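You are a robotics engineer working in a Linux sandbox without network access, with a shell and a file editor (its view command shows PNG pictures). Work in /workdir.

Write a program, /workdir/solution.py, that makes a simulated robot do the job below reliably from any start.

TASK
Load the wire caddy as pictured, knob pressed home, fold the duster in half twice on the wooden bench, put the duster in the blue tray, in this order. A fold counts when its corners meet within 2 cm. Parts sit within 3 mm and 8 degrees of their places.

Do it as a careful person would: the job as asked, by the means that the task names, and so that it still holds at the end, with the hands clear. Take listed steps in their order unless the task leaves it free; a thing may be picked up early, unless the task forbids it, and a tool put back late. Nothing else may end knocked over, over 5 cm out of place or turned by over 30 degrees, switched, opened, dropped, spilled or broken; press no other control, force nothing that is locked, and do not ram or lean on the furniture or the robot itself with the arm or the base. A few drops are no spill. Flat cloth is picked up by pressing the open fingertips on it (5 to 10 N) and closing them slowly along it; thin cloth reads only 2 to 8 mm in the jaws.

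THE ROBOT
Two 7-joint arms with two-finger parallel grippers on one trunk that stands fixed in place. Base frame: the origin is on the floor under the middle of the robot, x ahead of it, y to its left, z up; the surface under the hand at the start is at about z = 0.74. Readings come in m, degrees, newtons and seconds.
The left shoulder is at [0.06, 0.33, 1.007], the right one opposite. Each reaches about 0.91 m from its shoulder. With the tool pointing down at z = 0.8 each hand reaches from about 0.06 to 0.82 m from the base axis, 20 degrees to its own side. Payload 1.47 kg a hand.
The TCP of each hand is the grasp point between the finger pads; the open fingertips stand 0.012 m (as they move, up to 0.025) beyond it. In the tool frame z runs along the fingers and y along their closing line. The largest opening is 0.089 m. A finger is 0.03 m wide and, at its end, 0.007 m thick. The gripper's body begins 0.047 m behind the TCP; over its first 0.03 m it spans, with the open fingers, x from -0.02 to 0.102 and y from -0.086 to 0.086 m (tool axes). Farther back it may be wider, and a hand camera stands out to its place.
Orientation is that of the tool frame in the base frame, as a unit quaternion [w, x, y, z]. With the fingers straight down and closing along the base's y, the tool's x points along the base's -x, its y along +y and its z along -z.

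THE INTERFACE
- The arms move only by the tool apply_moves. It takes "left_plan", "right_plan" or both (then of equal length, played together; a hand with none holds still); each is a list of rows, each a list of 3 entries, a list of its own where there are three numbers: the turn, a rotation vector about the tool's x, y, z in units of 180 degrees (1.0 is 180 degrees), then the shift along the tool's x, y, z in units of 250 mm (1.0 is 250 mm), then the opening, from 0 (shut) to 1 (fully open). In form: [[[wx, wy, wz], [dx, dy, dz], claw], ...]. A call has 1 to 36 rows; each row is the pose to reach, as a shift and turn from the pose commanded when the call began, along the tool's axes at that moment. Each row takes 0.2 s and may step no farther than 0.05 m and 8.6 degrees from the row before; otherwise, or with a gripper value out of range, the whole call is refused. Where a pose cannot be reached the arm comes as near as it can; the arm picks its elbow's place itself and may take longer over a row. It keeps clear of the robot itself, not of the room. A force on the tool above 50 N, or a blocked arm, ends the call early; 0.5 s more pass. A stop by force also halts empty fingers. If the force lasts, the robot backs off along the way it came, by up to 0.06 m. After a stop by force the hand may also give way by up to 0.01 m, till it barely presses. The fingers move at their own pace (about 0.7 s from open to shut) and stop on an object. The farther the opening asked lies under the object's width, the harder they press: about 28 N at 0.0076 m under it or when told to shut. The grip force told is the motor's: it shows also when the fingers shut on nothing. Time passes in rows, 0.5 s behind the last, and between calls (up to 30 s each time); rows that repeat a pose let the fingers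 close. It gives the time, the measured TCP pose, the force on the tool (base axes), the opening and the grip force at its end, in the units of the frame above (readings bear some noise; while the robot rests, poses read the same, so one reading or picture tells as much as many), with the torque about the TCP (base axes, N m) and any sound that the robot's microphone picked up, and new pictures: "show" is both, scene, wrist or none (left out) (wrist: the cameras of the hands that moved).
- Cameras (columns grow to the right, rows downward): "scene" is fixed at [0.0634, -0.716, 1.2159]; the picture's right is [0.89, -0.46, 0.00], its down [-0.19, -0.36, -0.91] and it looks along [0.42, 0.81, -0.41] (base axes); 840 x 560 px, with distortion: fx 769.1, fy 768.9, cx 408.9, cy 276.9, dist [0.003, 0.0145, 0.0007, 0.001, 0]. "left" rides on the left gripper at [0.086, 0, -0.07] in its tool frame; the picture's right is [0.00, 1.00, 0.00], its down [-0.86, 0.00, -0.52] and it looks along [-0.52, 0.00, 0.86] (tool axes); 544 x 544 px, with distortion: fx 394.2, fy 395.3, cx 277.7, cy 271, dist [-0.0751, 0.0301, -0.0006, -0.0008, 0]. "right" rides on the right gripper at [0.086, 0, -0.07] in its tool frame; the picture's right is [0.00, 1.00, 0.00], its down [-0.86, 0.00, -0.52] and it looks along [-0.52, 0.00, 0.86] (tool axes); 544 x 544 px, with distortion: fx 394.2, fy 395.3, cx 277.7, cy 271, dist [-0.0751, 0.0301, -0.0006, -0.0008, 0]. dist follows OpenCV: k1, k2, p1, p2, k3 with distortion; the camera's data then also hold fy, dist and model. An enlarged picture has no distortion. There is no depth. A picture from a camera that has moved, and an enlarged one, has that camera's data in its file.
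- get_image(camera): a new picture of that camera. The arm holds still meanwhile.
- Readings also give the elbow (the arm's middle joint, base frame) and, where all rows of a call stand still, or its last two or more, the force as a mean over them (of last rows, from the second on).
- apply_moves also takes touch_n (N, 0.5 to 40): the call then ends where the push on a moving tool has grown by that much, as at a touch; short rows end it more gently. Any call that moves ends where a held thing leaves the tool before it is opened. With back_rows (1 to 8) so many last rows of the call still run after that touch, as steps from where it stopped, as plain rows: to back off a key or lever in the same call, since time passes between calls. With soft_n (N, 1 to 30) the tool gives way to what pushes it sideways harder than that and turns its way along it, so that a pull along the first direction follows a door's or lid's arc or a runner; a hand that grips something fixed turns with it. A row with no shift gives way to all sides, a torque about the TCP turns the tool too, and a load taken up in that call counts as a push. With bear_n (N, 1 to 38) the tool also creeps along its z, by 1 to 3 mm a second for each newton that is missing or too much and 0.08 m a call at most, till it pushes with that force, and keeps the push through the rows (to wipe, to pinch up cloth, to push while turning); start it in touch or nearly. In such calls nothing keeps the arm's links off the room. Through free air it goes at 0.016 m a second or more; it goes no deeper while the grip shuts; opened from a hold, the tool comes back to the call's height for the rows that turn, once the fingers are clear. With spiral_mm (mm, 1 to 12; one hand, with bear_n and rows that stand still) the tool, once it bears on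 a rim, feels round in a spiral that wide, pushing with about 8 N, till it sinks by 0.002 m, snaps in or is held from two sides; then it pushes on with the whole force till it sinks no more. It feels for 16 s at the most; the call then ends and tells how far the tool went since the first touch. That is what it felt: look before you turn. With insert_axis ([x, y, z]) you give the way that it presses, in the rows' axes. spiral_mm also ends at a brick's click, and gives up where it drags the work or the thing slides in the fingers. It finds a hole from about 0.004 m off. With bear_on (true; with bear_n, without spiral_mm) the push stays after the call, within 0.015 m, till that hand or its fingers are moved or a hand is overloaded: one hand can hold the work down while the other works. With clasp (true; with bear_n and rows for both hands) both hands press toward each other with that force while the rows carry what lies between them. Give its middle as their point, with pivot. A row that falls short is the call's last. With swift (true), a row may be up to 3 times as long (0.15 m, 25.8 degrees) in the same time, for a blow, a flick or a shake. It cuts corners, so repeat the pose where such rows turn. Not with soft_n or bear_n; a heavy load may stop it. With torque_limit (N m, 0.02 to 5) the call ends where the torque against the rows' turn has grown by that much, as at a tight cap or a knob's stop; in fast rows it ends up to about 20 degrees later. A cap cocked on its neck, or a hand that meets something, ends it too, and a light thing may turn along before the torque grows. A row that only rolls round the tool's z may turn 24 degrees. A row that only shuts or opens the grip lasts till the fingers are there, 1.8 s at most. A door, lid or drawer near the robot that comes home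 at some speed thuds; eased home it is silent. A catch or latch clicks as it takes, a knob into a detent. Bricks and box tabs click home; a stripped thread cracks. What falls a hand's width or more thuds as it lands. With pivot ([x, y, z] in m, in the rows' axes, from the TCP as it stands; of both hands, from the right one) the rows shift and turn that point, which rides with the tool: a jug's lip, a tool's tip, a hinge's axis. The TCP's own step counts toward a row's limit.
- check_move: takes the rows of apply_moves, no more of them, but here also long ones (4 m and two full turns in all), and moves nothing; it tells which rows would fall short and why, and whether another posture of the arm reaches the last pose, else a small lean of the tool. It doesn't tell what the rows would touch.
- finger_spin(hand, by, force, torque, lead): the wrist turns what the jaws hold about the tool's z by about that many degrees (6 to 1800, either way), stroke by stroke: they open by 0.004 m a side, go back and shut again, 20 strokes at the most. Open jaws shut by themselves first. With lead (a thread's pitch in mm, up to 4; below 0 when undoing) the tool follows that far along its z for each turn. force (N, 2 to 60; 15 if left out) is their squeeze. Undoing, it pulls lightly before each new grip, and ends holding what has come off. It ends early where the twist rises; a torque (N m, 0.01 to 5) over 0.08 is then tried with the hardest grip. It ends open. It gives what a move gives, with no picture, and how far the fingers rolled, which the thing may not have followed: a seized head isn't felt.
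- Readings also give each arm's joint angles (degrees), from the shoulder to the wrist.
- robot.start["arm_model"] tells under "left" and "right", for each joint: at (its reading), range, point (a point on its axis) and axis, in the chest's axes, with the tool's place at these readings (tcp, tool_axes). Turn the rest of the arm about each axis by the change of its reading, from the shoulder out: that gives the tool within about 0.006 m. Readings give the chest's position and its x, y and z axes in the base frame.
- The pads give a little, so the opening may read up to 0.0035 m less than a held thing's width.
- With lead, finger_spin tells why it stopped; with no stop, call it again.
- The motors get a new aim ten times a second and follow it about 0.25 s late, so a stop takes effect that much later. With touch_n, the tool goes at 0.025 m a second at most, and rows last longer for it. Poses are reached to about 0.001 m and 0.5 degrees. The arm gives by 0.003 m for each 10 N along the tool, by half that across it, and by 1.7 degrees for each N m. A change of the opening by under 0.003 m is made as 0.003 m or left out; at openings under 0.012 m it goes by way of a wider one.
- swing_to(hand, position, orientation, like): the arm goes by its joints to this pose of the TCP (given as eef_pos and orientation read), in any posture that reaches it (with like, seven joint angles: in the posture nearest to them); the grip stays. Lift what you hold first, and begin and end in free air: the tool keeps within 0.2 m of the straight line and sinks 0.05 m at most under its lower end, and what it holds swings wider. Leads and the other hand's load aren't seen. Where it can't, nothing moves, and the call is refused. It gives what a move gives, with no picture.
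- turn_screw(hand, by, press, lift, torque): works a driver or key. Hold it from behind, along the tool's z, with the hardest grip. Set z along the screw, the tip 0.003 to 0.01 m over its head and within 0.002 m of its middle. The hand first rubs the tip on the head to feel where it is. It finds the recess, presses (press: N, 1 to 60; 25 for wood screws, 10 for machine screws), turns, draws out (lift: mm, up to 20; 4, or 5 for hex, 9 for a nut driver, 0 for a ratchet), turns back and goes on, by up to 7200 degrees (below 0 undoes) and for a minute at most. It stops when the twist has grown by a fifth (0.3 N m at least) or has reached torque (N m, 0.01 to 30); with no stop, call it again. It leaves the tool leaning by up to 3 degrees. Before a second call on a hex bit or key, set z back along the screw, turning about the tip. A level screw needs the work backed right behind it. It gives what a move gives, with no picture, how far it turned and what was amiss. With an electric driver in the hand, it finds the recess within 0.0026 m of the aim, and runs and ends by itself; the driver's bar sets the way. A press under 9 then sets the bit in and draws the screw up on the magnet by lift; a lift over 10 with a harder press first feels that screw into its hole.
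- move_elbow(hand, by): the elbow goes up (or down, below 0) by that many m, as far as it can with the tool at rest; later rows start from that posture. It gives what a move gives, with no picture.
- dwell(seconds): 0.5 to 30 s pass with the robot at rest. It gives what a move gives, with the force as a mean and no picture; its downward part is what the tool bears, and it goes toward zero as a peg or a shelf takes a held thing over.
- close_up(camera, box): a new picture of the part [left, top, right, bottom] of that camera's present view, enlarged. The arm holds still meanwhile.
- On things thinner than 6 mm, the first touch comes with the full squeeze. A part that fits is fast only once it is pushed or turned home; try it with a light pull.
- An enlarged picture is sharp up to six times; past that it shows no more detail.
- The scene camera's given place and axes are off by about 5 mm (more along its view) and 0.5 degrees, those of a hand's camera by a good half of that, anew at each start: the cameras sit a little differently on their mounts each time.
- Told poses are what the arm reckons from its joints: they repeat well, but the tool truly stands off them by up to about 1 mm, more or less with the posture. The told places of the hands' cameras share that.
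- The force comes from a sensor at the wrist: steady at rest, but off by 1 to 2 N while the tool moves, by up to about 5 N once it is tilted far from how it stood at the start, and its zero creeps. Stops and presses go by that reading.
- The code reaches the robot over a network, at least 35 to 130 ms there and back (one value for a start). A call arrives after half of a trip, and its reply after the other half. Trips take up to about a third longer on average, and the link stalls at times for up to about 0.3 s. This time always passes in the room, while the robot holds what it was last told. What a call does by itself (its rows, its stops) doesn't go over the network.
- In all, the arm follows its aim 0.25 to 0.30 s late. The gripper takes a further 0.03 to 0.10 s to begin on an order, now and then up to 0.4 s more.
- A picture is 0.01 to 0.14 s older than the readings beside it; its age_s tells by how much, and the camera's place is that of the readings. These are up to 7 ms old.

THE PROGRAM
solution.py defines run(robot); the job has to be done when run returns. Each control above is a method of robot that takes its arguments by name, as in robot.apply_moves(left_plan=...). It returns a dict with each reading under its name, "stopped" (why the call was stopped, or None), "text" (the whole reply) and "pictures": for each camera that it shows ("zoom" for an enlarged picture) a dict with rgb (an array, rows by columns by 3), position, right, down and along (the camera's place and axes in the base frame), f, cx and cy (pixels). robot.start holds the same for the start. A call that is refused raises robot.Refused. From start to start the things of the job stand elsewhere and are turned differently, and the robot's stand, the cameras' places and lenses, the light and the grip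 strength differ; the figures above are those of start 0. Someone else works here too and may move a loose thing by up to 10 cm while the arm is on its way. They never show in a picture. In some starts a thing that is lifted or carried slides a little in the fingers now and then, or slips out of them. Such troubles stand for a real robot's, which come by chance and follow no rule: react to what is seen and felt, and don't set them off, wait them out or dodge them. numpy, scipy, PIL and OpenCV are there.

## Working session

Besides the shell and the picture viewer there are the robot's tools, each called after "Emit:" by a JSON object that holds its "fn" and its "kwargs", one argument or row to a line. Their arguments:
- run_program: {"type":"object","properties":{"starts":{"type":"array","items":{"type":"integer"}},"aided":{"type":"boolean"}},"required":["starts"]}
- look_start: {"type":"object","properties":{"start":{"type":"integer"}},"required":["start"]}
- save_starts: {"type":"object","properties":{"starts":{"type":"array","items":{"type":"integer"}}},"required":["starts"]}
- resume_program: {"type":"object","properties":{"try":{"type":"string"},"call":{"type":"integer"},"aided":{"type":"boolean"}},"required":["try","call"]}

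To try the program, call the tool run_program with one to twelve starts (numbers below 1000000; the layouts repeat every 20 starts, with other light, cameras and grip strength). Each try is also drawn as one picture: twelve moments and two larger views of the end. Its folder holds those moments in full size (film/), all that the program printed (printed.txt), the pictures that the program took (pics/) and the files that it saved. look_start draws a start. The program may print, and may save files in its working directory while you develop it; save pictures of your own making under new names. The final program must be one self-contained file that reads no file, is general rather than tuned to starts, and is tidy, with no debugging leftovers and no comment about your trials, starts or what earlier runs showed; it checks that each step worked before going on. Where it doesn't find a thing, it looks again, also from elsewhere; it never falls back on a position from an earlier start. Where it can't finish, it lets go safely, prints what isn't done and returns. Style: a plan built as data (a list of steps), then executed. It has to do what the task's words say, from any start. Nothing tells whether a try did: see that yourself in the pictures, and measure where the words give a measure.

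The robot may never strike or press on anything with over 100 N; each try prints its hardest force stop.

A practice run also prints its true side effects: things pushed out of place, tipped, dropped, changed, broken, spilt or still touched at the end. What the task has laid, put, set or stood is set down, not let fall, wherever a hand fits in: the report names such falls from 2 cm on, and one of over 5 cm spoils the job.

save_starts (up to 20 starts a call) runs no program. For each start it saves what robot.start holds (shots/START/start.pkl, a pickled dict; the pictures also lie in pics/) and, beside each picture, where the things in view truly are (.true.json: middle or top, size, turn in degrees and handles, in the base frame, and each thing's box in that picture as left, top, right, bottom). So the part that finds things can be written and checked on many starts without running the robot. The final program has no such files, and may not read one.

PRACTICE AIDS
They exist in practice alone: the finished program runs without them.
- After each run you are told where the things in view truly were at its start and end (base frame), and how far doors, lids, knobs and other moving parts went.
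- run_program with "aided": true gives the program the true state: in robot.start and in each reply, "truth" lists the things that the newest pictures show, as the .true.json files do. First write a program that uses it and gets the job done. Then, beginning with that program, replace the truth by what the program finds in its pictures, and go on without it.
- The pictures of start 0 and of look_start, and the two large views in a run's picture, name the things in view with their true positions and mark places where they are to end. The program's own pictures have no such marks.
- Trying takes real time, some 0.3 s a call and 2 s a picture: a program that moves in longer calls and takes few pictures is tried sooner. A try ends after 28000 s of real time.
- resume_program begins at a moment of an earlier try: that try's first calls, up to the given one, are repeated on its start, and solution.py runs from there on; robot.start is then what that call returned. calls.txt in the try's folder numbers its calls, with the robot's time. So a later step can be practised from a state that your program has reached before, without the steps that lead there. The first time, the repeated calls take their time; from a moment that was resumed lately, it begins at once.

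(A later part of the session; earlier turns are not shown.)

```bash
cd /workdir/dev && cat src/50_caddy.py
```

```text
# ---------------------------------------------------------------- loading the caddy

LOADER = "left"
TRAVEL_Z = 0.890
FINGER_ROOM = 0.014
HOVER = 0.055
PRESS_HOME = 34
STEEPEST = 65
ASKEW = 13
BENCH_LOOKOUTS = [(0.51, 0.37), (0.55, 0.15), (0.50, 0.58), (0.62, 0.37)]


def hand_boxes(width):
    """The fingers, the gripper's body and the wrist behind it, as boxes in the tool frame."""
    span = 0.042 + width / 2
    return finger_boxes(width) + [((-0.02, -span, -0.077), (0.102, span, -0.047)),
                                  ((-0.05, -0.075, -0.25), (0.115, 0.075, -0.077))]


class Loader:
    """Puts the parts on the caddy with one hand."""

    def __init__(self, rig):
        self.rig, self.jig = rig, None
        self.places = {}
        self.loaded = set()
        self.cloth = np.zeros((0, 3))

    # ---- looking

    def look_from_above(self, xy, distance=0.42, yaw=-90):
        self.rig.opening[LOADER] = FULL_WIDTH
        self.rig.move(LOADER, *self.rig.way_over(LOADER, camera_over(point(xy, BOARD_Z), distance, yaw, 8), TRAVEL_Z))
        return self.rig.look(LOADER)

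    def find_jig(self):
        for xy in BENCH_LOOKOUTS:
            view = self.look_from_above(xy, 0.48)
            caddy = find_caddy(view, xy)
            if caddy is not None:
                self.jig = Jig(caddy)
                self.survey(self.look_from_above(self.jig.board.at - X * 0.02))
                self.measure_caddy()
                return
        raise Setback("the caddy is not in sight")

    def post_axes(self):
        """The hand's axes at the posts: it closes across the caddy, its camera toward +y."""
        angle = heading(self.jig.caddy.axes[:, 0])
        return tool_axes(-90 + wrap(2 * (angle + 90)) / 2)

    def measure_caddy(self):
        """Fits the caddy from close by, in the posture in which the hand will load it."""
        self.rig.travel(LOADER, Pose(self.jig.on_post(0, POST_TOPS[0] + 0.035), self.post_axes()), TRAVEL_Z)
        view = self.rig.look(LOADER)
        seed = slide_onto_edges(view, caddy_shape, self.jig.caddy, 0.006)[1]
        caddy = fit_shape([view], caddy_shape, seed, [0.004, 0.004, 0.0015], LEVEL + [1.5])
        if rate(view, caddy_shape, caddy) < 0.4:
            raise Setback("the caddy is not where it was seen")
        self.jig = Jig(caddy)

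    def survey(self, view):
        """Notes where the view shows the loose parts and the duster."""
        for name, part in PARTS.items():
            pose = None if name in self.loaded else part.find(view, self.jig.board.at, 0.36, self.jig)
            if pose is not None:
                self.places[name] = pose
        plan = Map(view, self.jig.board.at, 0.36, BENCH_Z + 0.012, 0.004)
        self.cloth = plan.points[cv2.morphologyEx(np.uint8(plan.of(painted(view, "duster")) > 0.5),
                                                  cv2.MORPH_OPEN, plan.disc(0.004)) > 0]
        for name, pose in self.places.items():
            self.cloth = self.cloth[length(self.cloth - pose.at) > 0.036 * (name == "yellow reel")]

    def locate(self, name):
        """Where the part is, looking over the board and round it if that is not known."""
        for offset, yaw in (((-0.02, 0), -90), ((-0.02, -0.17), -90), ((-0.02, 0.17), -90), ((0.08, 0), -180)):
            if name in self.places:
                break
            self.survey(self.look_from_above(self.jig.board.at[:2] + offset, yaw=yaw))
        if name not in self.places:
            raise Setback(f"the {name} is not in sight")
        return self.places[name]

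    # ---- choosing grips

    def obstacles(self, but):
        """Points on everything that stands up from the bench, and on the space of the leaflet behind the caddy."""
        back = self.jig.caddy.at[0] + 0.075
        leaflet = [[back + 0.36 * z, self.jig.caddy.at[1] - y, BENCH_Z + z]
                   for y in np.arange(0, 0.4, 0.02) for z in np.arange(0, 0.27, 0.02)]
        parts = [pose.out(PARTS[name].cloud) for name, pose in self.places.items() if name != but]
        return np.concatenate([self.jig.posts, self.cloth, leaflet] + parts)

    def clearance(self, hand, width, obstacles):
        """The least room round the hand, or how far it would go into something."""
        boxes = hand_boxes(width)
        near = hand.into(obstacles[length(obstacles - hand.at) < 0.26])
        room = min(box_distance(near, low, high).min(initial=1) for low, high in boxes)
        tip, gap = tip_reach(width - FINGER_ROOM), width / 2
        low_points = [[x, s * y, tip] for x in (-FINGER_HALF, 0, FINGER_HALF) for s in (1, -1)
                      for y in (gap - FINGER_ROOM / 2, gap + 0.009)]
        low_points = hand.out(np.concatenate([low_points] + [box_corners(*box) for box in boxes[4:]]))
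        above = (low_points[:, 2] - self.jig.floor(low_points, 0.0015)).min()
        return room if above > 0.001 else min(room, above - 0.002)

    def grips(self, name, pose):
        """Hand poses that could take the part, each with a cost."""
        part = PARTS[name]
        reach = tip_reach(part.width)
        if pose.tilt > 50:
            yaw = heading(-pose.axes[:, 2]) if pose.tilt < 150 else -90
            ends = (yaw,) if name == "knob" else (yaw, yaw + 180)
            below = part.radius if pose.tilt < 150 else part.height / 2
            for axes in (turn(Z * end) @ turn(Y * -dip) @ DOWN for end in ends for dip in (15, 0)):
                for depth in (0.55 * below, 0.3 * below):
                    for offset in (0.004, 0, 0.008, -0.004, -0.008):
                        yield (Pose(pose.at + axes @ [offset, 0, depth - reach], axes),
                               0.3 * abs(offset - 0.004) - 0.6 * depth - 0.004 * abs(axes[2, 0]))
            return
        lean = lean_of(pose.axes[:, 2]) * (pose.tilt > 5)
        yaws = heading(pose.axes[:, 0]) + np.array([0, 180]) if name == "top bar" else range(-90, -450, -15)
        stances = [(tool_axes(yaw, lean), 0) for yaw in yaws]
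        if pose.tilt > 12:
            stances += [(tool_axes(heading(lean) + way + skew), 0.004 + 0.001 * (way < 0))
                        for way in (90, -90) for skew in (0, 8, -8)]
        for axes, cost in stances:
            for lift in (0.0035, 0.006, 0.009):
                for offset in (0, 0.0035, -0.0035, 0.007, -0.007):
                    hand = Pose(pose.at + axes @ [offset, 0, part.height / 2 - lift - reach], axes)
                    yield hand, cost + 0.4 * abs(offset) + 0.6 * lift + abs(wrist_yaw(LOADER, hand) + 90) * 1e-5

    def best_grip(self, name, pose):
        obstacles, width = self.obstacles(name), PARTS[name].width + FINGER_ROOM
        grips = [(hand, cost + 0.05 * (not wrist_free(LOADER, hand))
                  + max(strain(LOADER, hand), strain(LOADER, along_fingers(hand, -HOVER))))
                 for hand, cost in self.grips(name, pose)]
        best, best_merit = None, -np.inf
        for hand, cost in sorted(grips, key=lambda grip: grip[1]):
            if 0.006 - cost > best_merit:
                room = self.clearance(hand, width, obstacles)
                merit = min(room, 0.006) + 3 * min(room, 0) - cost
                if merit > best_merit:
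                    best, best_merit = hand, merit
        return best

    # ---- taking and putting down

    def take(self, name):
        """Grips the part and lifts it. Gives its pose in the tool frame."""
        part, rig = PARTS[name], self.rig
        rig.opening[LOADER] = FULL_WIDTH
        grip = self.best_grip(name, self.locate(name))
        for _ in range(4):
            hover = along_fingers(grip, -HOVER)
            close = rig.is_at(LOADER, hover, 0.03)
            rig.travel(LOADER, hover, 0 if close else TRAVEL_Z)
            pose = part.find(rig.look(LOADER), self.places.pop(name).at, 0.13, self.jig)
            if pose is None:
                raise Setback(f"the {name} is no longer where it was")
            self.places[name] = pose
            grip = self.best_grip(name, pose)
            if rig.is_at(LOADER, along_fingers(grip, -HOVER), 0.021):
                break
        rig.opening[LOADER] = part.width + FINGER_ROOM
        rig.move(LOADER, along_fingers(grip, -0.8 * HOVER), along_fingers(grip, -part.height - 0.008), step=0.015)
        rig.move(LOADER, grip, step=0.005, touch_n=5)
        del self.places[name]
        if not rig.is_at(LOADER, grip, 0.005):
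            raise Setback(f"the fingers met something beside the {name}")
        rig.fingers({LOADER: [part.width + 0.006, part.width, part.width - 0.006] + [part.width - 0.011] * 2})
        if not self.holds(name):
            raise Setback(f"the fingers did not close on the {name}")
        held = rig.pose(LOADER).inverse() * pose
        rig.move(LOADER, rig.pose(LOADER).moved(Z * 0.015), rig.pose(LOADER).at_height(TRAVEL_Z), step=0.02)
        return Pose(held.at * [1, 0, 1], held.axes)

    def holds(self, name):
        return -0.0065 < self.rig.width(LOADER) - PARTS[name].width < 0.0025

    def measure_hold(self, name, held):
        """Where the part now sits between the fingers."""
        part = PARTS[name]
        if not self.holds(name):
            raise Setback(f"the {name} slipped out of the fingers")
        view = self.rig.look(LOADER, holding=True)
        shifts = np.arange(-0.012, 0.0121, 0.001)
        seeds = [view.tool * Pose(held.at + [x, 0, z], turn(Y * angle) @ held.axes)
                 for angle in (0, -7, 7, -15, 15) for x in shifts for z in shifts[::2]]
        seeds = sorted(seeds, key=lambda seed: -rate(view, part.shape, seed))[:4] + [view.tool * held]
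        poses = [fit_shape([view], part.shape, seed, [0.003, 0.0006, 0.003], [1.5, 5, 1.5], view.tool.axes,
                           (8, 6, 4, 3, 3)) for seed in seeds]
        best = max(poses, key=lambda pose: rate(view, part.shape, pose))
        if not part.shows(view, best):
            raise Setback(f"the {name} does not show between the fingers")
        return view.tool.inverse() * best

    def hand_for(self, name, held, at, axes):
        """The hand pose, nearest to these axes, that brings the held part upright to a point."""
        axes = turn(-lean_of(axes @ held.axes[:, 2])) @ axes
        if name == "top bar":
            skew = heading(axes @ held.axes[:, 0]) - heading(self.jig.caddy.axes[:, 0])
            axes = turn(Z * -wrap(2 * skew) / 2) @ axes
        return Pose(at - axes @ held.at, axes)

    def let_go(self, width):
        self.rig.fingers({LOADER: [min(FULL_WIDTH, width + extra) for extra in (-0.002, 0.002, 0.006, FINGER_ROOM)]})
        hand = self.rig.pose(LOADER)
        clear = along_fingers(hand, -0.03)
        self.rig.move(LOADER, clear, clear.at_height(max(TRAVEL_Z, clear.at[2])), step=0.025)

    def set_down(self, name, held):
        """Stands the held part on a free piece of the board, as upright as the hand can."""
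        part, rig, obstacles = PARTS[name], self.rig, self.obstacles(name)
        slant = np.degrees(np.arctan2(held.axes[0, 2], -held.axes[2, 2]))
        slant = STEEPEST if abs(slant) > 50 else max(slant, -20)
        choices = []
        for spot in (self.jig.board.out([x, y, 0]) for x in np.arange(-0.09, 0.091, 0.03)
                     for y in np.arange(-0.01, 0.111, 0.03)):
            for yaw in (-90, -270, -135, -225, -180) if abs(slant) > 10 else (-90,):
                axes = turn(Z * yaw) @ turn(Y * slant) @ DOWN
                points = held.out(part.cloud) @ axes.T
                hand = Pose(point(spot - axes @ held.at, BOARD_Z - points[:, 2].min()), axes)
                free = length(obstacles[:, None, :2] - (hand.at + points)[::5, :2]).min()
                room = self.clearance(hand.moved(Z * 0.006), part.width + FINGER_ROOM, obstacles)
                choices.append((min(free, 0.035) + 3 * min(room, 0.015) - 0.05 * length(spot - self.jig.board.at), hand))
        choices = [hand for _, hand in sorted(choices, key=lambda choice: -choice[0])[:12]]
        hand = next((hand for hand in choices if rig.reaches(LOADER, *rig.way_over(LOADER, hand, TRAVEL_Z))), choices[0])
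        rig.move(LOADER, *rig.way_over(LOADER, hand.moved(Z * 0.022), TRAVEL_Z))
        rig.move(LOADER, hand.moved(Z * -0.004), step=0.004, touch_n=3)
        if self.holds(name):
            self.places[name] = Pose(point(rig.pose(LOADER).out(held.at), BOARD_Z + part.height / 2))
        self.let_go(part.width)

    # ---- threading on

    def lower_onto(self, name, held, seat, post_top):
        """Slides the held part down its post. True if it has come to its seat, or for the knob onto the tip."""
        rig, part = self.rig, PARTS[name]
        goal = self.hand_for(name, held, seat, self.post_axes())
        rise = post_top + part.height / 2 - seat[2]
        rig.move(LOADER, goal.moved(Z * (rise + 0.006)), step=0.015)
        rest, rig.sounds = rig.force(LOADER), ""
        for _ in range(5):
            if not self.holds(name):
                raise Setback(f"the {name} slipped out of the fingers")
            rig.move(LOADER, rig.pose(LOADER).at_height(goal.at[2] - 0.002), step=0.005, touch_n=7)
            left = rig.pose(LOADER).at[2] - goal.at[2]
            if left < (rise - 0.002 if name == "knob" else 0.004):
                return True
            push = (rig.force(LOADER) - rest) * [1, 1, 0]
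            if length(push) > 1.5 and left < rise - 0.001:
                rig.move(LOADER, rig.pose(LOADER).moved(push * 0.00015 + unit(push) * 0.0003))
            else:
                rig.fingers({LOADER: [rig.opening[LOADER]] * 2}, bear_n=9, spiral_mm=4)
        rig.move(LOADER, rig.pose(LOADER).at_height(goal.at[2] + rise + 0.015), step=0.01)
        return False

    def put_on(self, name, held, post, seat):
        """Carries the held part to its post and leaves it there. False if it had to be set down again."""
        part = PARTS[name]
        post_top = self.jig.on_post(post, POST_TOPS[post])[2]
        over = point(seat, self.jig.on_post(0, POST_TOPS[0])[2] + 0.022 + part.height / 2)
        self.rig.travel(LOADER, self.hand_for(name, held, over, self.post_axes()), TRAVEL_Z)
        for _ in range(3):
            held = self.measure_hold(name, held)
            if held.tilt < 180 - ASKEW:
                break
            if self.lower_onto(name, held, seat, post_top):
                self.let_go(part.width)
                return True
        self.set_down(name, held)
        return False

    def seen_at(self, name, seat):
        """The part's pose, if the hand's camera shows it at or just over its seat."""
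        part = PARTS[name]
        self.rig.opening[LOADER] = FULL_WIDTH
        self.rig.travel(LOADER, Pose(point(seat, TRAVEL_Z), self.post_axes()), TRAVEL_Z)
        view = self.rig.look(LOADER)
        poses = [fit_shape([view], part.shape, Pose(seat + Z * rise, self.jig.caddy.axes), [0.001, 0.001, 0.002], [2, 2, 1])
                 for rise in (0, 0.003, 0.006, 0.009)]
        best = max(poses, key=lambda pose: rate(view, part.shape, pose))
        return best if part.shows(view, best) else None

    def load(self, name, post, height):
        """Puts the part on a post, its underside at a height over the caddy's deck."""
        seat = self.jig.on_post(post, CADDY_DECK + height + PARTS[name].height / 2)
        for _ in range(4):
            held = self.take(name)
            if held.tilt < 180 - ASKEW:
                self.set_down(name, held)
            elif self.put_on(name, held, post, seat):
                break
        pose = self.seen_at(name, seat)
        if pose is None or length(pose.at - seat) > (0.012 if name == "knob" else 0.003):
            raise Setback(f"the {name} does not sit on its post")
        self.places[name] = pose
        self.loaded.add(name)

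    def press_knob(self):
        """Presses the knob down onto the bar with the shut fingers."""
        rig = self.rig
        seat = self.jig.on_post(0, CADDY_DECK + 2 * REEL_HEIGHT + Bar.height + KNOB_HEIGHT / 2)
        home = Pose(seat + Z * (KNOB_HEIGHT / 2 + tip_reach(0)), self.post_axes())
        rig.opening[LOADER] = 0
        rig.travel(LOADER, home.moved(Z * 0.02), TRAVEL_Z + 0.01)
        for depth in (0.016, 0.020):
            rig.move(LOADER, home.moved(Z * -depth), step=0.003, touch_n=PRESS_HOME)
            rig.move(LOADER, home.moved(Z * (0.02 + depth)), step=0.02)
            if "snap" in rig.sounds or "click" in rig.sounds:
                break
        pose = self.seen_at("knob", seat)
        if pose is None or length(pose.at - seat) > 0.0025:
            raise Setback("the knob is not home")

    def recover(self):
        """After a setback: puts down what the hand still holds and lifts the hand clear."""
        rig = self.rig
        if rig.width(LOADER) > rig.opening[LOADER] + 0.004:
            rig.move(LOADER, *rig.way_over(LOADER, Pose(point(self.jig.board.at, 0.83), self.post_axes()), TRAVEL_Z))
            rig.move(LOADER, rig.pose(LOADER).at_height(BOARD_Z + 0.024), step=0.005, touch_n=3)
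        self.let_go(rig.width(LOADER))
```

```bash
cd /workdir/dev && cat src/60_duster.py src/70_run.py
```

```text
# ---------------------------------------------------------------- finding the duster and the tray

DUSTER_SIDE = 0.266
FLAT, HALF, QUARTER = (0.269, 0.269), (0.138, 0.270), (0.138, 0.141)
LAYER = 0.005
TRAY_SIDE, TRAY_FLOOR, TRAY_RIM = 0.215, 0.744, 0.765
SPACING = 0.002

Corner = namedtuple("Corner", "index at ahead behind flaw")


def square_to(angle):
    """The heading nearest to straight ahead among those square or parallel to this one."""
    return wrap(4 * angle) / 4


class Cloth:
    """The duster's outline on the bench, anticlockwise and evenly spaced, and the rectangle round it."""

    def __init__(self, outline, creased):
        self.creased = creased
        if cv2.contourArea(np.float32(outline), True) < 0:
            outline = outline[::-1]
        outline = ndimage.gaussian_filter1d(outline, 1.5, axis=0, mode="wrap")
        along = np.r_[0, np.cumsum(length(np.roll(outline, -1, 0) - outline))]
        stations = np.arange(0, along[-1], SPACING)
        self.outline = np.stack([np.interp(stations, along[:-1], outline[:, k], period=along[-1]) for k in (0, 1)]
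                                + [0 * stations], 1)
        self.area = area_of(outline)
        middle, angle, _ = rectangle_of(outline)
        self.frame = Pose(point(middle, 0), turn(Z * square_to(angle)))
        self.size = np.ptp(self.frame.into(self.outline), axis=0)[:2]

    def corner(self, far, left):
        """The outline's outermost point toward one corner of the rectangle; far and left are 1 or -1."""
        return self.outline[(self.frame.into(self.outline) @ [far, left, 0]).argmax()]

    def rim(self, outward, beside):
        """The outline's outermost point in a direction, on the line through a point."""
        abreast = self.outline[abs((self.outline - beside) @ np.cross(Z, outward)) < 0.012]
        reach = (abreast - beside) @ outward
        return point(beside, 0) + outward * np.median(reach[reach > reach.max() - 0.01])

    def sides(self):
        """The widths at both ends along x, then those along y."""
        widths = []
        for way, other, extent in ((0, 1, self.size[1]), (1, 0, self.size[0])):
            outward = self.frame.axes[:, way]
            for end in (1, -1):
                beside = self.frame.at + self.frame.axes[:, other] * end * max(extent / 2 - 0.025, 0)
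                widths.append((self.rim(outward, beside) - self.rim(-outward, beside)) @ outward)
        return np.reshape(widths, (2, 2))

    def is_block(self, size, slack=0.012):
        """Whether it lies as a full, smooth rectangle of this size along x and y."""
        gaps = [length(self.corner(*signs) - self.frame.out(point(self.size / 2 * signs, 0)))
                for signs in ((1, 1), (1, -1), (-1, 1), (-1, -1))]
        return (np.all(abs(self.sides().T - size) < slack) and np.all(self.size < np.add(size, 2 * slack))
                and max(gaps) < 0.022 and self.creased < 0.015)

    def corners(self):
        """Points of the outline that could be the cloth's own corners: sharp and about square."""
        count = len(self.outline)
        ahead, behind = (unit(np.roll(self.outline, -way * 12, 0) - self.outline) for way in (1, -1))
        angles = np.degrees(np.arctan2(np.cross(ahead, behind)[:, 2], (ahead * behind).sum(1))) % 360
        found = []
        for index in np.flatnonzero((angles < 128) & (angles == ndimage.minimum_filter1d(angles, 17, mode="wrap"))):
            arms = [self.outline[(index + way * np.arange(4, 15)) % count] for way in (1, -1)]
            ways = [unit(arm[-3:].mean(0) - arm[:3].mean(0)) for arm in arms]
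            angle = np.degrees(np.arccos(ways[0] @ ways[1]))
            if 25 < angle < 140:
                meet = np.linalg.solve(np.stack([ways[0], -ways[1]], 1)[:2], (arms[1].mean(0) - arms[0].mean(0))[:2])
                blunt = length(arms[0].mean(0) + meet[0] * ways[0] - self.outline[index])
                found.append(Corner(index, self.outline[index], *ways, abs(angle - 90) / 20 + blunt / 0.002))
        return found

    def hems(self):
        """Pairs of corners with one whole side of the cloth between them, the likeliest first."""
        pairs = []
        for first in self.corners():
            for second in self.corners():
                along = (second.index - first.index) % len(self.outline) * SPACING
                chord = second.at - first.at
                if 0.21 < along < 0.30 and 0.15 < length(chord) < DUSTER_SIDE + 0.012:
                    flaw = first.flaw + second.flaw + abs(along - DUSTER_SIDE) / 0.012
                    pairs.append((flaw + 2 * abs(unit(chord)[0]) + (chord[1] < 0), first, second))
        return sorted(pairs, key=lambda pair: pair[0])

    def shows_in(self, view, near, z):
        """Whether the view shows the outline round a point where it was."""
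        inward = np.cross(Z, unit(np.roll(self.outline, -3, 0) - np.roll(self.outline, 3, 0)))
        close = length(self.outline[:, :2] - near[:2]) < 0.045
        inside, outside = (self.outline[close] + way * 0.008 * inward[close] + Z * z for way in (1, -1))
        return share_painted(view, "duster", inside) > 0.7 and share_painted(view, "duster", outside, False) < 0.35


def find_cloth(view, middle, z):
    """The duster as the view shows it at height z, and whether all of it is in the picture."""
    plan = Map(view, middle, 0.36, z, 0.001)
    patches = plan.patches(plan.of(painted(view, "duster")) > 0.5, thinnest=0.004, gaps=0.004)
    if not patches or area_of(patches[0]) < 0.005:
        return None, False
    inside = cv2.fillPoly(np.zeros(plan.seen.shape, np.uint8), [np.int32((patches[0] - plan.origin)[:, ::-1] / 0.001)], 1)
    inside = cv2.erode(inside, plan.disc(0.024)) > 0
    shade = plan.of(np.log(view.rgb[..., 1] + 15))
    creases = cv2.morphologyEx(shade, cv2.MORPH_BLACKHAT, plan.disc(0.006)) > 0.12
    cloth = Cloth(patches[0], (creases & inside).sum() / max(inside.sum(), 1))
    halo = cloth.outline + 0.006 * unit(cloth.outline - cloth.frame.at) + Z * z
    return cloth, view.sees(halo).mean() > 0.99


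def find_tray(view, middle, jig):
    """The tray's frame, on its floor; the fingers and the duster may hide a part of it."""
    plan = Map(view, middle, 0.36, TRAY_RIM, 0.003)
    blue = plan.of(painted(view, "blue", True)) * (jig.floor(plan.points, 0.02) == BENCH_Z)
    hidden = cv2.dilate(plan.of(painted(view, "duster", True) | (view.value < 45)), plan.disc(0.006))
    other = plan.seen * (1 - blue) * (1 - hidden)
    offsets = np.stack(np.meshgrid(*[np.arange(-56, 57) * plan.cell] * 2, [0], indexing="ij"), -1)[:, :, 0]
    best, best_merit = None, 0.2
    for angle in range(-44, 45, 2):
        square = np.clip((TRAY_SIDE / 2 - abs(offsets @ turn(Z * angle)).max(-1)) / plan.cell + 0.5, 0, 1)
        merit = cv2.filter2D(blue - 3 * other, -1, square / square.sum(), borderType=cv2.BORDER_CONSTANT)
        merit -= 0.1 * length(plan.points[..., :2] - middle[:2])
        if merit.max() > best_merit:
            best_merit = merit.max()
            best = Pose(point(plan.points.reshape(-1, 3)[merit.argmax()], TRAY_FLOOR), turn(Z * angle))
    return best


# ---------------------------------------------------------------- folding

CLEAR_Z = 0.90
LANDING_TILTS = (22, 18, 14, 10, 6)
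PINCH_OPENING, PINCH_BITE, PINCH_TILT, PINCH_FORCE, PINCH_WIDTH = 0.040, 0.028, 4, 7, 0.002
TRAY_LOOKOUTS = [(-0.04, -0.64), (0.0, -0.48), (0.0, -0.76), (0.12, -0.62)]

Scoop = namedtuple("Scoop", "layers height bite tilt least")
TWO_LAYERS = Scoop(layers=2, height=0.009, bite=0.032, tilt=28, least=0.0055)
FOUR_LAYERS = Scoop(layers=3, height=0.016, bite=0.044, tilt=42, least=0.0078)


def by_tips(tips, yaw, pointing=X, tilt=0.0, width=0.008):
    """The hand's pose with its fingertips at a point, the fingers tilted toward a direction."""
    return along_fingers(Pose(tips, tool_axes(yaw, np.cross(pointing, Z) * tilt)), -tip_reach(width))


def tips_of(hand):
    return along_fingers(hand, tip_reach(0.008)).at


def pinch_pose(edge, inward, yaw):
    """The inner finger over a single layer of cloth, the outer one over the bench beyond its edge."""
    tips = point(edge + inward * (PINCH_BITE - PINCH_OPENING / 2), BENCH_Z + LAYER + 0.002)
    return by_tips(tips, yaw, inward, PINCH_TILT, PINCH_OPENING)


def scoop_stages(edge, inward, yaw, scoop):
    """Poses and openings by which one finger pins a stack while the other slides under its edge."""
    for width in np.linspace(scoop.bite + 0.010, scoop.height / np.sin(np.radians(scoop.tilt)) - 0.007, 11):
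        tilt = np.arcsin(scoop.height / (width + 0.007))
        tips = point(edge + inward * (scoop.bite - width / 2 * np.cos(tilt)), BENCH_Z + scoop.height - width / 2 * np.sin(tilt))
        yield by_tips(tips, yaw, inward, np.degrees(tilt), width), width


class Folder:
    """Spreads the duster, folds it and lays it in the tray."""

    def __init__(self, rig, loader):
        self.rig, self.loader = rig, loader
        self.tray, self.last_seen = None, None

    # ---- looking

    def park(self, *sides):
        for side in sides:
            if not self.rig.is_at(side, PARKED[side], 0.03):
                self.rig.move(side, *self.rig.way_over(side, PARKED[side], CLEAR_Z + 0.04))

    def look_down(self, side, xy):
        """A view from straight above a point, the other hand out of the way."""
        rig, lookout = self.rig, camera_over(point(xy, BENCH_Z) - X * 0.08, 0.46, -180, 10)
        self.park(*set(SHOULDERS) - {side})
        if not rig.is_at(side, lookout, 0.07):
            rig.opening[side] = FULL_WIDTH
            rig.move(side, *rig.way_over(side, lookout, CLEAR_Z))
        return rig.look(side)

    def see_tray(self):
        jig = self.loader.jig
        known = [] if self.tray is None else [self.tray.at[:2]]
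        for xy in known + [jig.board.at[:2] + offset for offset in TRAY_LOOKOUTS]:
            view = self.look_down("right", xy)
            self.tray = find_tray(view, xy, jig)
            if self.tray is not None:
                return view
        raise Setback("the tray is not in sight")

    def spot(self):
        """The middle of the free bench between the board, the tray, the leaflet and the front edge."""
        board = self.loader.jig.board.at
        left, right = board[1] - BOARD_HALF[0], self.tray.at[1] + 0.54 * TRAY_SIDE
        return np.array([board[0] - 0.022, max((left + right) / 2, left - 0.21), 0])

    def see(self, layers=1):
        """The duster's whole outline."""
        if self.tray is None:
            self.see_tray()
        xy = self.spot() if self.last_seen is None else self.last_seen
        others = [self.spot() + Y * shift for shift in (0.0, -0.3, 0.25)]
        for _ in range(6):
            view = self.look_down("left" if xy[1] > -0.12 else "right", xy)
            cloth, whole = find_cloth(view, xy, BENCH_Z + layers * LAYER)
            if cloth is None and not others:
                break
            if whole or cloth is not None and length(cloth.frame.at[:2] - xy[:2]) < 0.02:
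                self.last_seen = cloth.frame.at
                return cloth
            xy = others.pop(0) if cloth is None else cloth.frame.at
        raise Setback("the duster is not in sight")

    # ---- handling

    def carry(self, ways, step=0.03):
        if not self.rig.play(ways, step):
            raise Setback(f"the hands were stopped ({self.rig.state['stopped']})")

    def holding(self, sides, least=PINCH_WIDTH):
        if min(self.rig.width(side) for side in sides) < least:
            raise Setback("the duster is not in the fingers")

    def come_down(self, cloth, hands, opening, layers, force):
        """Brings the open hands to their poses at the duster's edge, after a last look at it."""
        rig = self.rig
        self.park(*set(SHOULDERS) - set(hands))
        hovers = {side: hand.moved(Z * 0.06) for side, hand in hands.items()}
        rig.opening.update({side: opening for side in hands})
        self.carry({side: [rig.pose(side).at_height(max(CLEAR_Z, rig.pose(side).at[2])), hover.at_height(CLEAR_Z), hover]
                    for side, hover in hovers.items()}, ROW_STEP)
        if not all(rig.is_at(side, hover, 0.005) for side, hover in hovers.items()):
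            self.carry({side: [hover] for side, hover in hovers.items()})
        for side, hover in hovers.items():
            if not rig.is_at(side, hover, 0.008):
                raise Setback(f"the {side} hand does not reach the duster")
            if not cloth.shows_in(rig.look(side), tips_of(hover), BENCH_Z + layers * LAYER):
                raise Setback("the duster is no longer where it was")
        self.carry({side: [hand.moved(Z * 0.025)] for side, hand in hands.items()}, 0.02)
        rig.play({side: [hand] for side, hand in hands.items()}, 0.005, touch_n=force)

    def pinch(self, cloth, grips):
        """Takes a single layer; each grip is a hand's pose and the direction into the cloth there."""
        self.come_down(cloth, {side: grip[0] for side, grip in grips.items()}, PINCH_OPENING, 1, PINCH_FORCE)
        widths = [PINCH_OPENING] * 2 + list(np.linspace(PINCH_OPENING, 0, 8)[1:]) + [0] * 2
        creep = {side: [inward * (PINCH_OPENING - max(width, LAYER)) / 2 for width in widths]
                 for side, (_, inward) in grips.items()}
        self.rig.fingers({side: widths for side in grips}, creep, bear_n=PINCH_FORCE)
        self.holding(grips)

    def scoop(self, cloth, side, inward, scoop):
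        """Takes all layers of the folded duster together, near the middle of one end."""
        rig, ahead = self.rig, cloth.frame.axes[:, 0]
        stages = list(scoop_stages(cloth.rim(-inward, cloth.frame.at - ahead * 0.012), inward, heading(-ahead), scoop))
        self.come_down(cloth, {side: stages[0][0]}, stages[0][1], scoop.layers, 12)
        rig.apply({side + "_plan": [rig.row(side, *stage) for stage in stages[1:]]}, {})
        rig.fingers({side: [0.004, 0, 0]})
        self.holding([side], scoop.least)

    def release(self, sides, opening=0.036):
        """Opens the fingers and draws them out along their length."""
        rig = self.rig
        rig.fingers({side: [0.6 * opening, opening, opening] for side in sides})
        outs = {side: along_fingers(rig.pose(side), -0.05) for side in sides}
        rig.play({side: [along_fingers(out, 0.025), out, out.at_height(max(CLEAR_Z, out.at[2]))]
                  for side, out in outs.items()}, 0.02)

    def recover(self):
        """After a setback: lowers what the hands still hold onto the bench, and lets go."""
        rig = self.rig
        shut = [side for side in SHOULDERS if rig.opening[side] == 0]
        if any(rig.width(side) > PINCH_WIDTH for side in shut):
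            rig.play({side: [rig.pose(side).at_height(min(rig.pose(side).at[2], BENCH_Z + 0.055))] for side in shut}, 0.02)
        if shut:
            self.release(shut)

    # ---- spreading

    def corner_pinch(self, side, corner, hem, chord):
        """The pose to take a corner by the hem that leaves it, and the direction into the cloth there."""
        other = corner.behind if hem is corner.ahead else corner.ahead
        angle = heading(chord) + np.clip(wrap(heading(hem) - heading(chord)), -30, 30)
        middle = heading(corner.at[:2] - SHOULDERS[side]) - 180
        angle = middle + np.clip(wrap(angle - middle), -160, 160)
        inward = toward(angle + 90) * np.sign(toward(angle + 90) @ (other - hem * (other @ hem)))
        return pinch_pose(corner.at + hem * 0.024, inward, angle), inward

    def can_pinch(self, side, hand):
        jig = self.loader.jig
        tips = hand.out(box_corners((-FINGER_HALF, -0.03, 0), (FINGER_HALF, 0.03, 0)))
        return strain(side, hand.moved(Z * 0.06)) == 0 and jig.floor(tips).max() == BENCH_Z

    def lay_out(self, cloth, grips):
        """Lifts the duster by two corners till it hangs free, and draws it out flat on the bench."""
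        self.pinch(cloth, grips)
        spot, hang = self.spot(), 0.230

        def stretched(x, height):
            return {side: by_tips(spot + [x, way * 0.104, BENCH_Z + height], -180 + way * 90)
                    for side, way in (("left", 1), ("right", -1))}

        near = -0.121
        lifted = {side: self.rig.pose(side).moved(Z * 0.08) for side in grips}
        stages = [lifted, stretched(-0.02, hang + 0.045), stretched(near, hang + 0.02)]
        self.carry({side: [stage[side] for stage in stages] for side in grips})
        self.holding(grips)
        stages = [stretched(near, hang), stretched(near + hang - 0.02, 0.03), stretched(near + hang, 0.012)]
        self.carry({side: [stage[side] for stage in stages] for side in grips}, 0.016)
        self.last_seen = spot
        self.release(grips)

    def drag(self, cloth, corner, goal):
        """Draws the duster along the bench by one corner, with whichever hand can take it."""
        for side in sorted(SHOULDERS, key=lambda side: length(corner.at[:2] - SHOULDERS[side])):
            for hem in (corner.ahead, corner.behind):
                hand, inward = self.corner_pinch(side, corner, hem, hem)
                if self.can_pinch(side, hand):
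                    self.pinch(cloth, {side: (hand, inward)})
                    start = self.rig.pose(side)
                    end = start.moved((goal - corner.at) * [1, 1, 0])
                    self.carry({side: [start.moved(Z * 0.012), end.moved(Z * 0.012), end.moved(Z * 0.004)]}, 0.02)
                    self.last_seen = self.spot()
                    self.release([side])
                    return True
        return False

    def spread(self):
        """Gets the duster to lie flat."""
        for _ in range(6):
            cloth = self.see()
            if cloth.is_block(FLAT):
                return
            for _, first, second in cloth.hems()[:1]:
                ends = sorted([(first, first.ahead, second.at - first.at), (second, second.behind, first.at - second.at)],
                              key=lambda end: end[0].at[1])
                grips = {side: self.corner_pinch(side, *end) for side, end in zip(("right", "left"), ends)}
                if all(self.can_pinch(side, grip[0]) for side, grip in grips.items()):
                    self.lay_out(cloth, grips)
                else:
                    self.drag(cloth, ends[0][0], self.spot() + [0.08, -0.14, 0])
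        raise Setback("the duster does not lie flat")

    # ---- folding

    def fold_over(self, cloth, sides, way, layers, overhang):
        """Lays the held edge on the opposite one; it falls beyond the fingertips by the overhang."""
        rig = self.rig
        starts = {side: rig.pose(side) for side in sides}
        goals = {side: cloth.rim(way, tips_of(start)) for side, start in starts.items()}

        def arc(side, shares, landing):
            start, (yaw, lean) = tips_of(starts[side]), yaw_and_lean(starts[side].axes)
            end = point(goals[side] - way * overhang, BENCH_Z + layers * LAYER + 0.012)
            return [by_tips(start + (end - start) * (1 - np.cos(np.pi * share)) / 2 + Z * 0.08 * np.sin(np.pi * share),
                            yaw, way, (1 - share) * length(lean) - share * landing) for share in shares]

        tilts = {side: min(LANDING_TILTS, key=lambda tilt: strain(side, along_fingers(arc(side, [1], tilt)[0], -0.05)))
                 for side in sides}
        self.carry({side: arc(side, np.arange(1, 13) / 16, tilts[side]) for side in sides})
        self.holding(sides)
        for side in sides:
            goals[side] += way * self.edge_shift(rig.look(side), goals[side], way, layers)
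        self.carry({side: arc(side, np.arange(13, 17) / 16, tilts[side]) for side in sides}, 0.01)
        self.release(sides)

    @staticmethod
    def edge_shift(view, expected, way, layers):
        """How far the lying edge is beyond where it was expected."""
        across, along = np.arange(-0.05, 0.051, 0.005), np.arange(-0.03, 0.0301, 0.0005)
        points = point(expected, BENCH_Z + layers * LAYER) + across[:, None, None] * np.cross(Z, way) + along[:, None] * way
        uv = view.project(points)
        cloth = sample(np.float32(painted(view, "duster")), uv) > 0.5
        clear = (sample(view.free, uv) > 0.5).all(1) & cloth[:, :6].all(1) & ~cloth[:, -6:].any(1)
        return np.median(along[0] + cloth[clear].sum(1) * 0.0005) if clear.sum() > 2 else 0.0

    def fold_once(self):
        """Lays the far edge on the near one, with both hands."""
        cloth = self.see()
        if not cloth.is_block(FLAT):
            raise Undone("the duster does not lie flat")
        ahead, left = cloth.frame.axes[:, 0], cloth.frame.axes[:, 1]
        self.pinch(cloth, {side: (pinch_pose(cloth.rim(ahead, cloth.corner(1, way) - left * way * 0.03), -ahead,
                                             heading(-way * left)), -ahead) for side, way in (("left", 1), ("right", -1))})
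        self.fold_over(cloth, ("left", "right"), -ahead, 1, 0.042)

    def fold_twice(self):
        """Lays the left end on the right one."""
        cloth = self.see(2)
        if not cloth.is_block(HALF):
            raise Undone("the first fold is not even")
        self.scoop(cloth, "left", -cloth.frame.axes[:, 1], TWO_LAYERS)
        self.fold_over(cloth, ("left",), -cloth.frame.axes[:, 1], 2, 0.036)

    # ---- putting away

    def over_tray(self, y, height):
        return by_tips(self.tray.out([-0.012, y, height]), heading(-self.tray.axes[:, 0]), self.tray.axes[:, 1], 36)

    def put_in_tray(self):
        """Carries the folded duster over the tray and draws it out on the tray's floor."""
        rig, cloth = self.rig, self.see(3)
        if not cloth.is_block(QUARTER):
            raise Undone("the second fold is not even")
        self.see_tray()
        self.scoop(cloth, "right", cloth.frame.axes[:, 1], FOUR_LAYERS)
        self.carry({"right": [rig.pose("right").moved(rise) for rise in ([0, 0.03, 0.07], [0, 0.04, 0.14])]}, 0.025)
        for _ in range(3):
            self.carry({"right": [self.over_tray(0.06, 0.15)]}, 0.025)
            self.holding(["right"], FOUR_LAYERS.least - 0.001)
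            expected = self.tray
            self.tray = find_tray(rig.look("right"), expected.at, self.loader.jig) or expected
            if length(self.tray.at - expected.at) < 0.012:
                self.tray = expected
                break
        self.carry({"right": [self.over_tray(0.06, 0.10), self.over_tray(-0.02, 0.025), self.over_tray(-0.033, 0.014)]},
                   0.012)
        self.last_seen = self.tray.at
        upper = rig.pose("right").axes[:, 1] * np.sign(rig.pose("right").axes[2, 1])
        rig.fingers({"right": [0.016, 0.024, 0.030]}, {"right": [upper * shift for shift in (0.002, 0.006, 0.009)]})
        self.release(["right"], 0.030)

    def check_tray(self):
        cloth = find_cloth(self.see_tray(), self.tray.at, TRAY_FLOOR + 3 * LAYER)[0]
        if cloth is None or abs(self.tray.into(cloth.outline)[:, :2]).max() > TRAY_SIDE / 2:
            raise Undone("the duster does not lie in the tray")
        if not cloth.is_block(QUARTER):
            raise Undone("the duster has not stayed folded")
        self.park(*SHOULDERS)


# ---------------------------------------------------------------- the plan

Step = namedtuple("Step", "title worker action arguments attempts")
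RED_END, MIDDLE, PLAIN_END = 1, 0, -1

PLAN = [
    Step("find the caddy", "loader", "find_jig", (), 2),
    Step("red reel at the red end", "loader", "load", ("red reel", RED_END, 0.0), 6),
    Step("black reel in the middle", "loader", "load", ("black reel", MIDDLE, 0.0), 6),
    Step("blue reel at the plain end", "loader", "load", ("blue reel", PLAIN_END, 0.0), 6),
    Step("yellow reel on the red one", "loader", "load", ("yellow reel", RED_END, REEL_HEIGHT), 6),
    Step("green reel on the black one", "loader", "load", ("green reel", MIDDLE, REEL_HEIGHT), 6),
    Step("orange reel on the blue one", "loader", "load", ("orange reel", PLAIN_END, REEL_HEIGHT), 6),
    Step("top bar over the posts", "loader", "load", ("top bar", MIDDLE, 2 * REEL_HEIGHT), 6),
    Step("knob on the middle post", "loader", "load", ("knob", MIDDLE, 2 * REEL_HEIGHT + Bar.height), 6),
    Step("knob pressed home", "loader", "press_knob", (), 3),
    Step("duster spread flat", "folder", "spread", (), 6),
    Step("duster folded once", "folder", "fold_once", (), 9),
    Step("duster folded twice", "folder", "fold_twice", (), 7),
    Step("duster in the tray", "folder", "put_in_tray", (), 5),
    Step("duster seen folded in the tray, hands clear", "folder", "check_tray", (), 3),
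]


def get_ready(rig):
    """Brings both arms into their usual postures, looking down, and calibrates their cameras."""
    for side, xy in (("right", (0.52, -0.33)), ("left", BENCH_LOOKOUTS[0])):
        rig.swing(side, camera_over(point(xy, BOARD_Z), 0.48, -90 if side == "left" else -180, 8))
        rig.calibrate(side)


def attempt(step, worker, refusal):
    """Tries a step once. Gives None if it has worked, or else what went wrong, with the hands free again."""
    try:
        getattr(worker, step.action)(*step.arguments)
        return None
    except (Setback, refusal) as setback:
        with suppress(Setback, refusal):
            worker.recover()
        return setback


def run(robot):
    rig = Rig(robot)
    get_ready(rig)
    loader = Loader(rig)
    workers = {"loader": loader, "folder": Folder(rig, loader)}
    index, setbacks = 0, Counter()
    while index < len(PLAN):
        step = PLAN[index]
        setback = attempt(step, workers[step.worker], robot.Refused)
        if setback is None:
            index += 1
            continue
        setbacks[step] += 1
        index -= isinstance(setback, Undone)
        if setbacks[step] >= step.attempts:
            print(f"Stopped, because {setback}. Not done: " + "; ".join(rest.title for rest in PLAN[index:]) + ".")
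            return
    print("The caddy is loaded, and the duster lies folded in the tray.")
```

```bash
cd /workdir/dev && cat build.py hook.py exp.py lg.py vw.py; ls; ls /workdir; ls /workdir/runs 2>/dev/null | tail -30
```

```text
import glob,sys
src=''.join(open(f).read() for f in sorted(glob.glob('/workdir/dev/src/*.py'))).rstrip()+'\n'
open('/workdir/dev/sol.py','w').write(src)
if __name__=='__main__' and len(sys.argv)>1 and sys.argv[1] in('dev','final'):
    extra=''.join('\n'+a+'\n' for a in sys.argv[2:])
    open('/workdir/solution.py','w').write(src+(open('/workdir/dev/hook.py').read()+extra if sys.argv[1]=='dev' else ''))


# ======== DEV HOOK ========
import pickle as _pk, time as _tm, functools as _ft, traceback as _tb
_S = {'n': 0, 'rig': None, 'truth': None, 'views': [], 't0': _tm.time()}
def _log(*a):
    t = _S['rig'].state['time_s'] if _S['rig'] else 0
    open('log.txt', 'a').write('%6.1f ' % t + ' '.join(_fmt(x) for x in a) + '\n')
def _fmt(x):
    if isinstance(x, Pose):
        if x.axes[2, 2] < 0:
            y, l = yaw_and_lean(x.axes); return '<%.1f %.1f %.1f y%.0f l%.1f,%.1f>' % (*(x.at * 1000), y, l[0], l[1])
        l = lean_of(x.axes[:, 2]); return '(%.1f %.1f %.1f h%.1f l%.1f,%.1f)' % (*(x.at * 1000), heading(x.axes[:, 0]), l[0], l[1])
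    if isinstance(x, View): return 'V%d' % x.n
    if isinstance(x, np.ndarray): return str(np.round(x, 4).tolist()) if x.size < 14 else 'arr%s' % (x.shape,)
    if isinstance(x, (float, np.floating)): return '%.4g' % x
    if isinstance(x, (list, tuple)): return '[' + ' '.join(_fmt(y) for y in x[:8]) + ']'
    if isinstance(x, (Jig, Loader, Rig, Folder)): return ''
    if isinstance(x, Cloth): return 'Cloth %s size %s sides %s area %.4f cr %.3f' % (_fmt(x.frame), np.round(x.size * 1000), np.round(x.sides().ravel() * 1000), x.area, x.creased)
    if isinstance(x, (Drum, Bar)): return x.colour
    return str(x)
def _wrap(cls, name, args=True):
    f = getattr(cls, name) if cls else globals()[name]
    @_ft.wraps(f)
    def g(*a, **k):
        try: r = f(*a, **k)
        except Setback as e:
            if not getattr(e, 'seen', 0): _log('!!', name, 'SETBACK', e); e.seen = 1
            raise
        _log(name, *(a if args else [x for x in a[1:2] if not isinstance(x, Cloth)]), '->', r); return r
    setattr(cls, name, g) if cls else globals().__setitem__(name, g)
_init = Rig.__init__
def _i(self, robot): _init(self, robot); _S['rig'] = self
Rig.__init__ = _i
def _picture(self, side):
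    r = self.robot.get_image(camera=side); _S['n'] += 1; _S['truth'] = r.get('truth'); _S['pic'] = r['pictures'][side]
    return r['pictures'][side]
Rig.picture = _picture
_look = Rig.look
def _l(self, side, holding=False):
    v = _look(self, side, holding); v.n = _S['n']; m = self.mounts[side]
    _S['views'].append(dict(n=v.n, side=side, pic={k: x for k, x in _S['pic'].items() if k != 'rgb'}, tool=(v.tool.at, v.tool.axes), mount=(m.at, m.axes),
        width=None if holding else self.width(side), gain=self.gains[side], truth=_S['truth'], t=self.state['time_s']))
    _pk.dump(_S['views'], open('views.pkl', 'wb'))
    d = [t for t in _S['truth'] or [] if t['name'] == 'duster']
    if d and _S.get('cloth'): _log('  V%d' % v.n, side, 'TRUE', [[round(c * 1000) for c in p] for p in d[0]['own_corners']].__repr__(), d[0]['lies_open'], d[0]['top_z'])
    return v
Rig.look = _l
def _report(tag, self, sides, k):
    s = self.state
    _log('  ', tag, *[x for h in sides for x in (h[0], self.pose(h), 'F%s w%.1f' % (s[h + '_ft_force'], s[h + '_gripper_width'] * 1000))], k or '',
         (s['stopped'] or '')[:90], *[key[:40] + ':' + str(s[key])[:110] for key in s if 'reach' in key or 'sound' in key or 'spiral' in key or 'heard' in key])
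_play = Rig.play
def _p(self, ways, step=ROW_STEP, **k):
    r = _play(self, ways, step, **k); _report('mv', self, ways, k)
    for h in ways:
        if r and not self.is_at(h, ways[h][-1], 0.003): _log('     OFF', h, ways[h][-1], self.state[h + '_joint angles'], self.state['text'][-200:] if 0 else '')
    return r
Rig.play = _p
_fing = Rig.fingers
def _f(self, o, *a, **k):
    _fing(self, o, *a, **k); _report('fg', self, o, k)
    if 'spiral_mm' in k: _log(self.state['text'][:400].replace('\n', ' | '))
Rig.fingers = _f
for _c, _n in ((Drum, 'find'), (Bar, 'find')):
    def _mk(f):
        def g(self, view, *a):
            r = f(self, view, *a); msg = ''
            if r is not None:
                T = [t for t in _S['truth'] or [] if t['name'] in ('wire reel', 'knob', 'top bar')]
                if T:
                    t = min(T, key=lambda t: length(r.at - t['centre'])); msg = 'err %s tilt %s' % (np.round((r.at - t['centre']) * 1000, 1), t['tilt'])
                msg += ' r%.2f' % rate(view, self.shape, r)
            _log('find', self, view, r, msg); return r
        return g
    setattr(_c, _n, _mk(getattr(_c, _n)))
for _n in ('best_grip', 'measure_hold', 'seen_at', 'lower_onto', 'take', 'set_down', 'load', 'press_knob', 'find_jig', 'put_on'): _wrap(Loader, _n, False)
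_wrap(None, 'find_caddy'); _wrap(None, 'find_mount', False); _wrap(Rig, 'reaches')
_mc = Loader.measure_caddy
def _m(self): _mc(self); _log('caddy', self.jig.caddy, [t['centre'] for t in _S['truth'] or [] if t['name'] == 'wire caddy'])
Loader.measure_caddy = _m
for _n in ('see', 'lay_out', 'drag', 'come_down', 'pinch', 'fold_over', 'fold_once', 'fold_twice', 'put_in_tray', 'spread', 'scoop', 'check_tray'):
    if _n != 'spot': _wrap(Folder, _n, False)
_wrap(None, 'find_tray', False); _wrap(Cloth, 'is_block', True); _wrap(Cloth, 'shows_in', False)
_es = Folder.edge_shift
def _e(*a): r = _es(*a); _log('edge_shift', a[1], r); return r
Folder.edge_shift = staticmethod(_e)
_co = attempt
def attempt(step, worker, refusal):
    _S['cloth'] = step.worker != 'loader'
    _log('=== STEP', step.title, 'real %.0f' % (_tm.time() - _S['t0']))
    r = _co(step, worker, refusal)
    if r: _log('!! FAILED', repr(r))
    return r
_run = run
def run(robot):
    try: _run(robot)
    except Exception:
        _log('!! CRASH', _tb.format_exc()); raise
    _log('=== END real %.0f' % (_tm.time() - _S['t0']))
import sys,pickle,glob,re,numpy as np
# usage: exp.py <run dir> <script>  -> solution.py that resumes with that run's calibration
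exec(open('/workdir/dev/build.py').read().split("if __name__")[0])
M=pickle.load(open(glob.glob('/workdir/runs/'+sys.argv[1])[0]+'/views.pkl','rb'))
cal={m['side']:([np.array(x).tolist() for x in m['mount']],m['gain'].tolist()) for m in M}
c=re.findall(r'caddy \(([-\d.]+) ([-\d.]+) ([-\d.]+) h([-\d.]+)',open(glob.glob('/workdir/runs/'+sys.argv[1])[0]+'/log.txt').read())[-1]
pre=f'''
def setup(robot):
    rig=Rig(robot)
    for s,(m,g) in {cal!r}.items(): rig.mounts[s]=Pose(*m); rig.gains[s]=np.float32(g)
    loader=Loader(rig); loader.jig=Jig(Pose(np.array({[float(x) for x in c[:3]]})/1000,turn(Z*{c[3]})))
    return rig,loader,Folder(rig,loader)
def truth(name='duster'):
    return ([t for t in _S['truth'] or [] if t['name']==name]+[None])[0]
def say(tag):
    d=truth()
    if d is None: print(tag,'unseen'); return
    c=np.array(d['own_corners']); print(tag,np.int32(np.round(c*1000)).tolist(),'spread %.0f 2d %.0f'%(1000*length(c[:,None]-c).max(),1000*length((c[:,None]-c)[...,:2]).max()),d['lies_open'],d['top_z'])
'''
open('/workdir/solution.py','w').write(src+open('/workdir/dev/hook.py').read()+pre+open(sys.argv[2]).read()+''.join('\n'+a+'\n' for a in sys.argv[3:]))
import sys,glob,re
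pat=sys.argv[2] if len(sys.argv)>2 else '.'
for d in sorted(glob.glob('/workdir/runs/'+sys.argv[1]+'*')):
    print('#####',d.split('/')[-1])
    try:
        for l in open(d+'/log.txt'):
            if re.search(pat,l): print(l.rstrip()[:230])
    except FileNotFoundError: print(open(d+'/printed.txt').read()[-1500:])
from data import *
import os
def views(d):
    d=glob.glob('/workdir/runs/'+d)[0]
    M=pickle.load(open(d+'/views.pkl','rb'))
    fs=sorted((f for f in glob.glob(d+'/pics/*.png') if not os.path.basename(f).startswith('000')),key=lambda f:int(os.path.basename(f).split('_')[0]))
    off=len(fs)-M[-1]['n']
    class L(dict):
        def __missing__(s,n):
            m=[m for m in M if m['n']==n][0]
            v=View(dict(m['pic'],rgb=cv2.imread(fs[n-1+off])[:,:,::-1]),Pose(*m['tool']),Pose(*m['mount']),m['width'],m['gain']); v.truth=m['truth']; v.n=n; v.meta=m; s[n]=v; return v
    l=L(); l.ns=[m['n'] for m in M]; return l
if __name__=='__main__':
    V=views(sys.argv[1]); ns=[int(x) for x in sys.argv[3:]] or V.ns; sc=float(sys.argv[2])
    mont([show(V[n]) for n in ns],int(1800/(544*sc)),'/workdir/tmp/a.png',sc,ns)
ba.pkl
ba.py
build.py
data.py
exp.py
exp_fold2.py
exp_fold2b.py
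fing.pkl
fingers_fit.py
fingers_fit2.py
hook.py
lg.py
lib0.py
sol.py
src
t1.py
t10.py
t2.py
t3.py
t4.py
t5.py
t6.py
t7.py
t8.py
t9.py
v0.py
vw.py
x_f2.py
x_scoop.py
dev
pics
runs
shots
solution.py
start0
tmp
002_start0
003_start0
004_start0
005_start1
005_start15
005_start6
005_start7
006_start12
006_start4
006_start5
006_start9
007_start0
008_start0
009_start0
010_start0
011_start20
011_start21
012_start20
012_start22
012_start35
013_start22
014_start40
014_start41
014_start43
014_start44
014_start45
014_start46
014_start47
014_start50
015_start22
```

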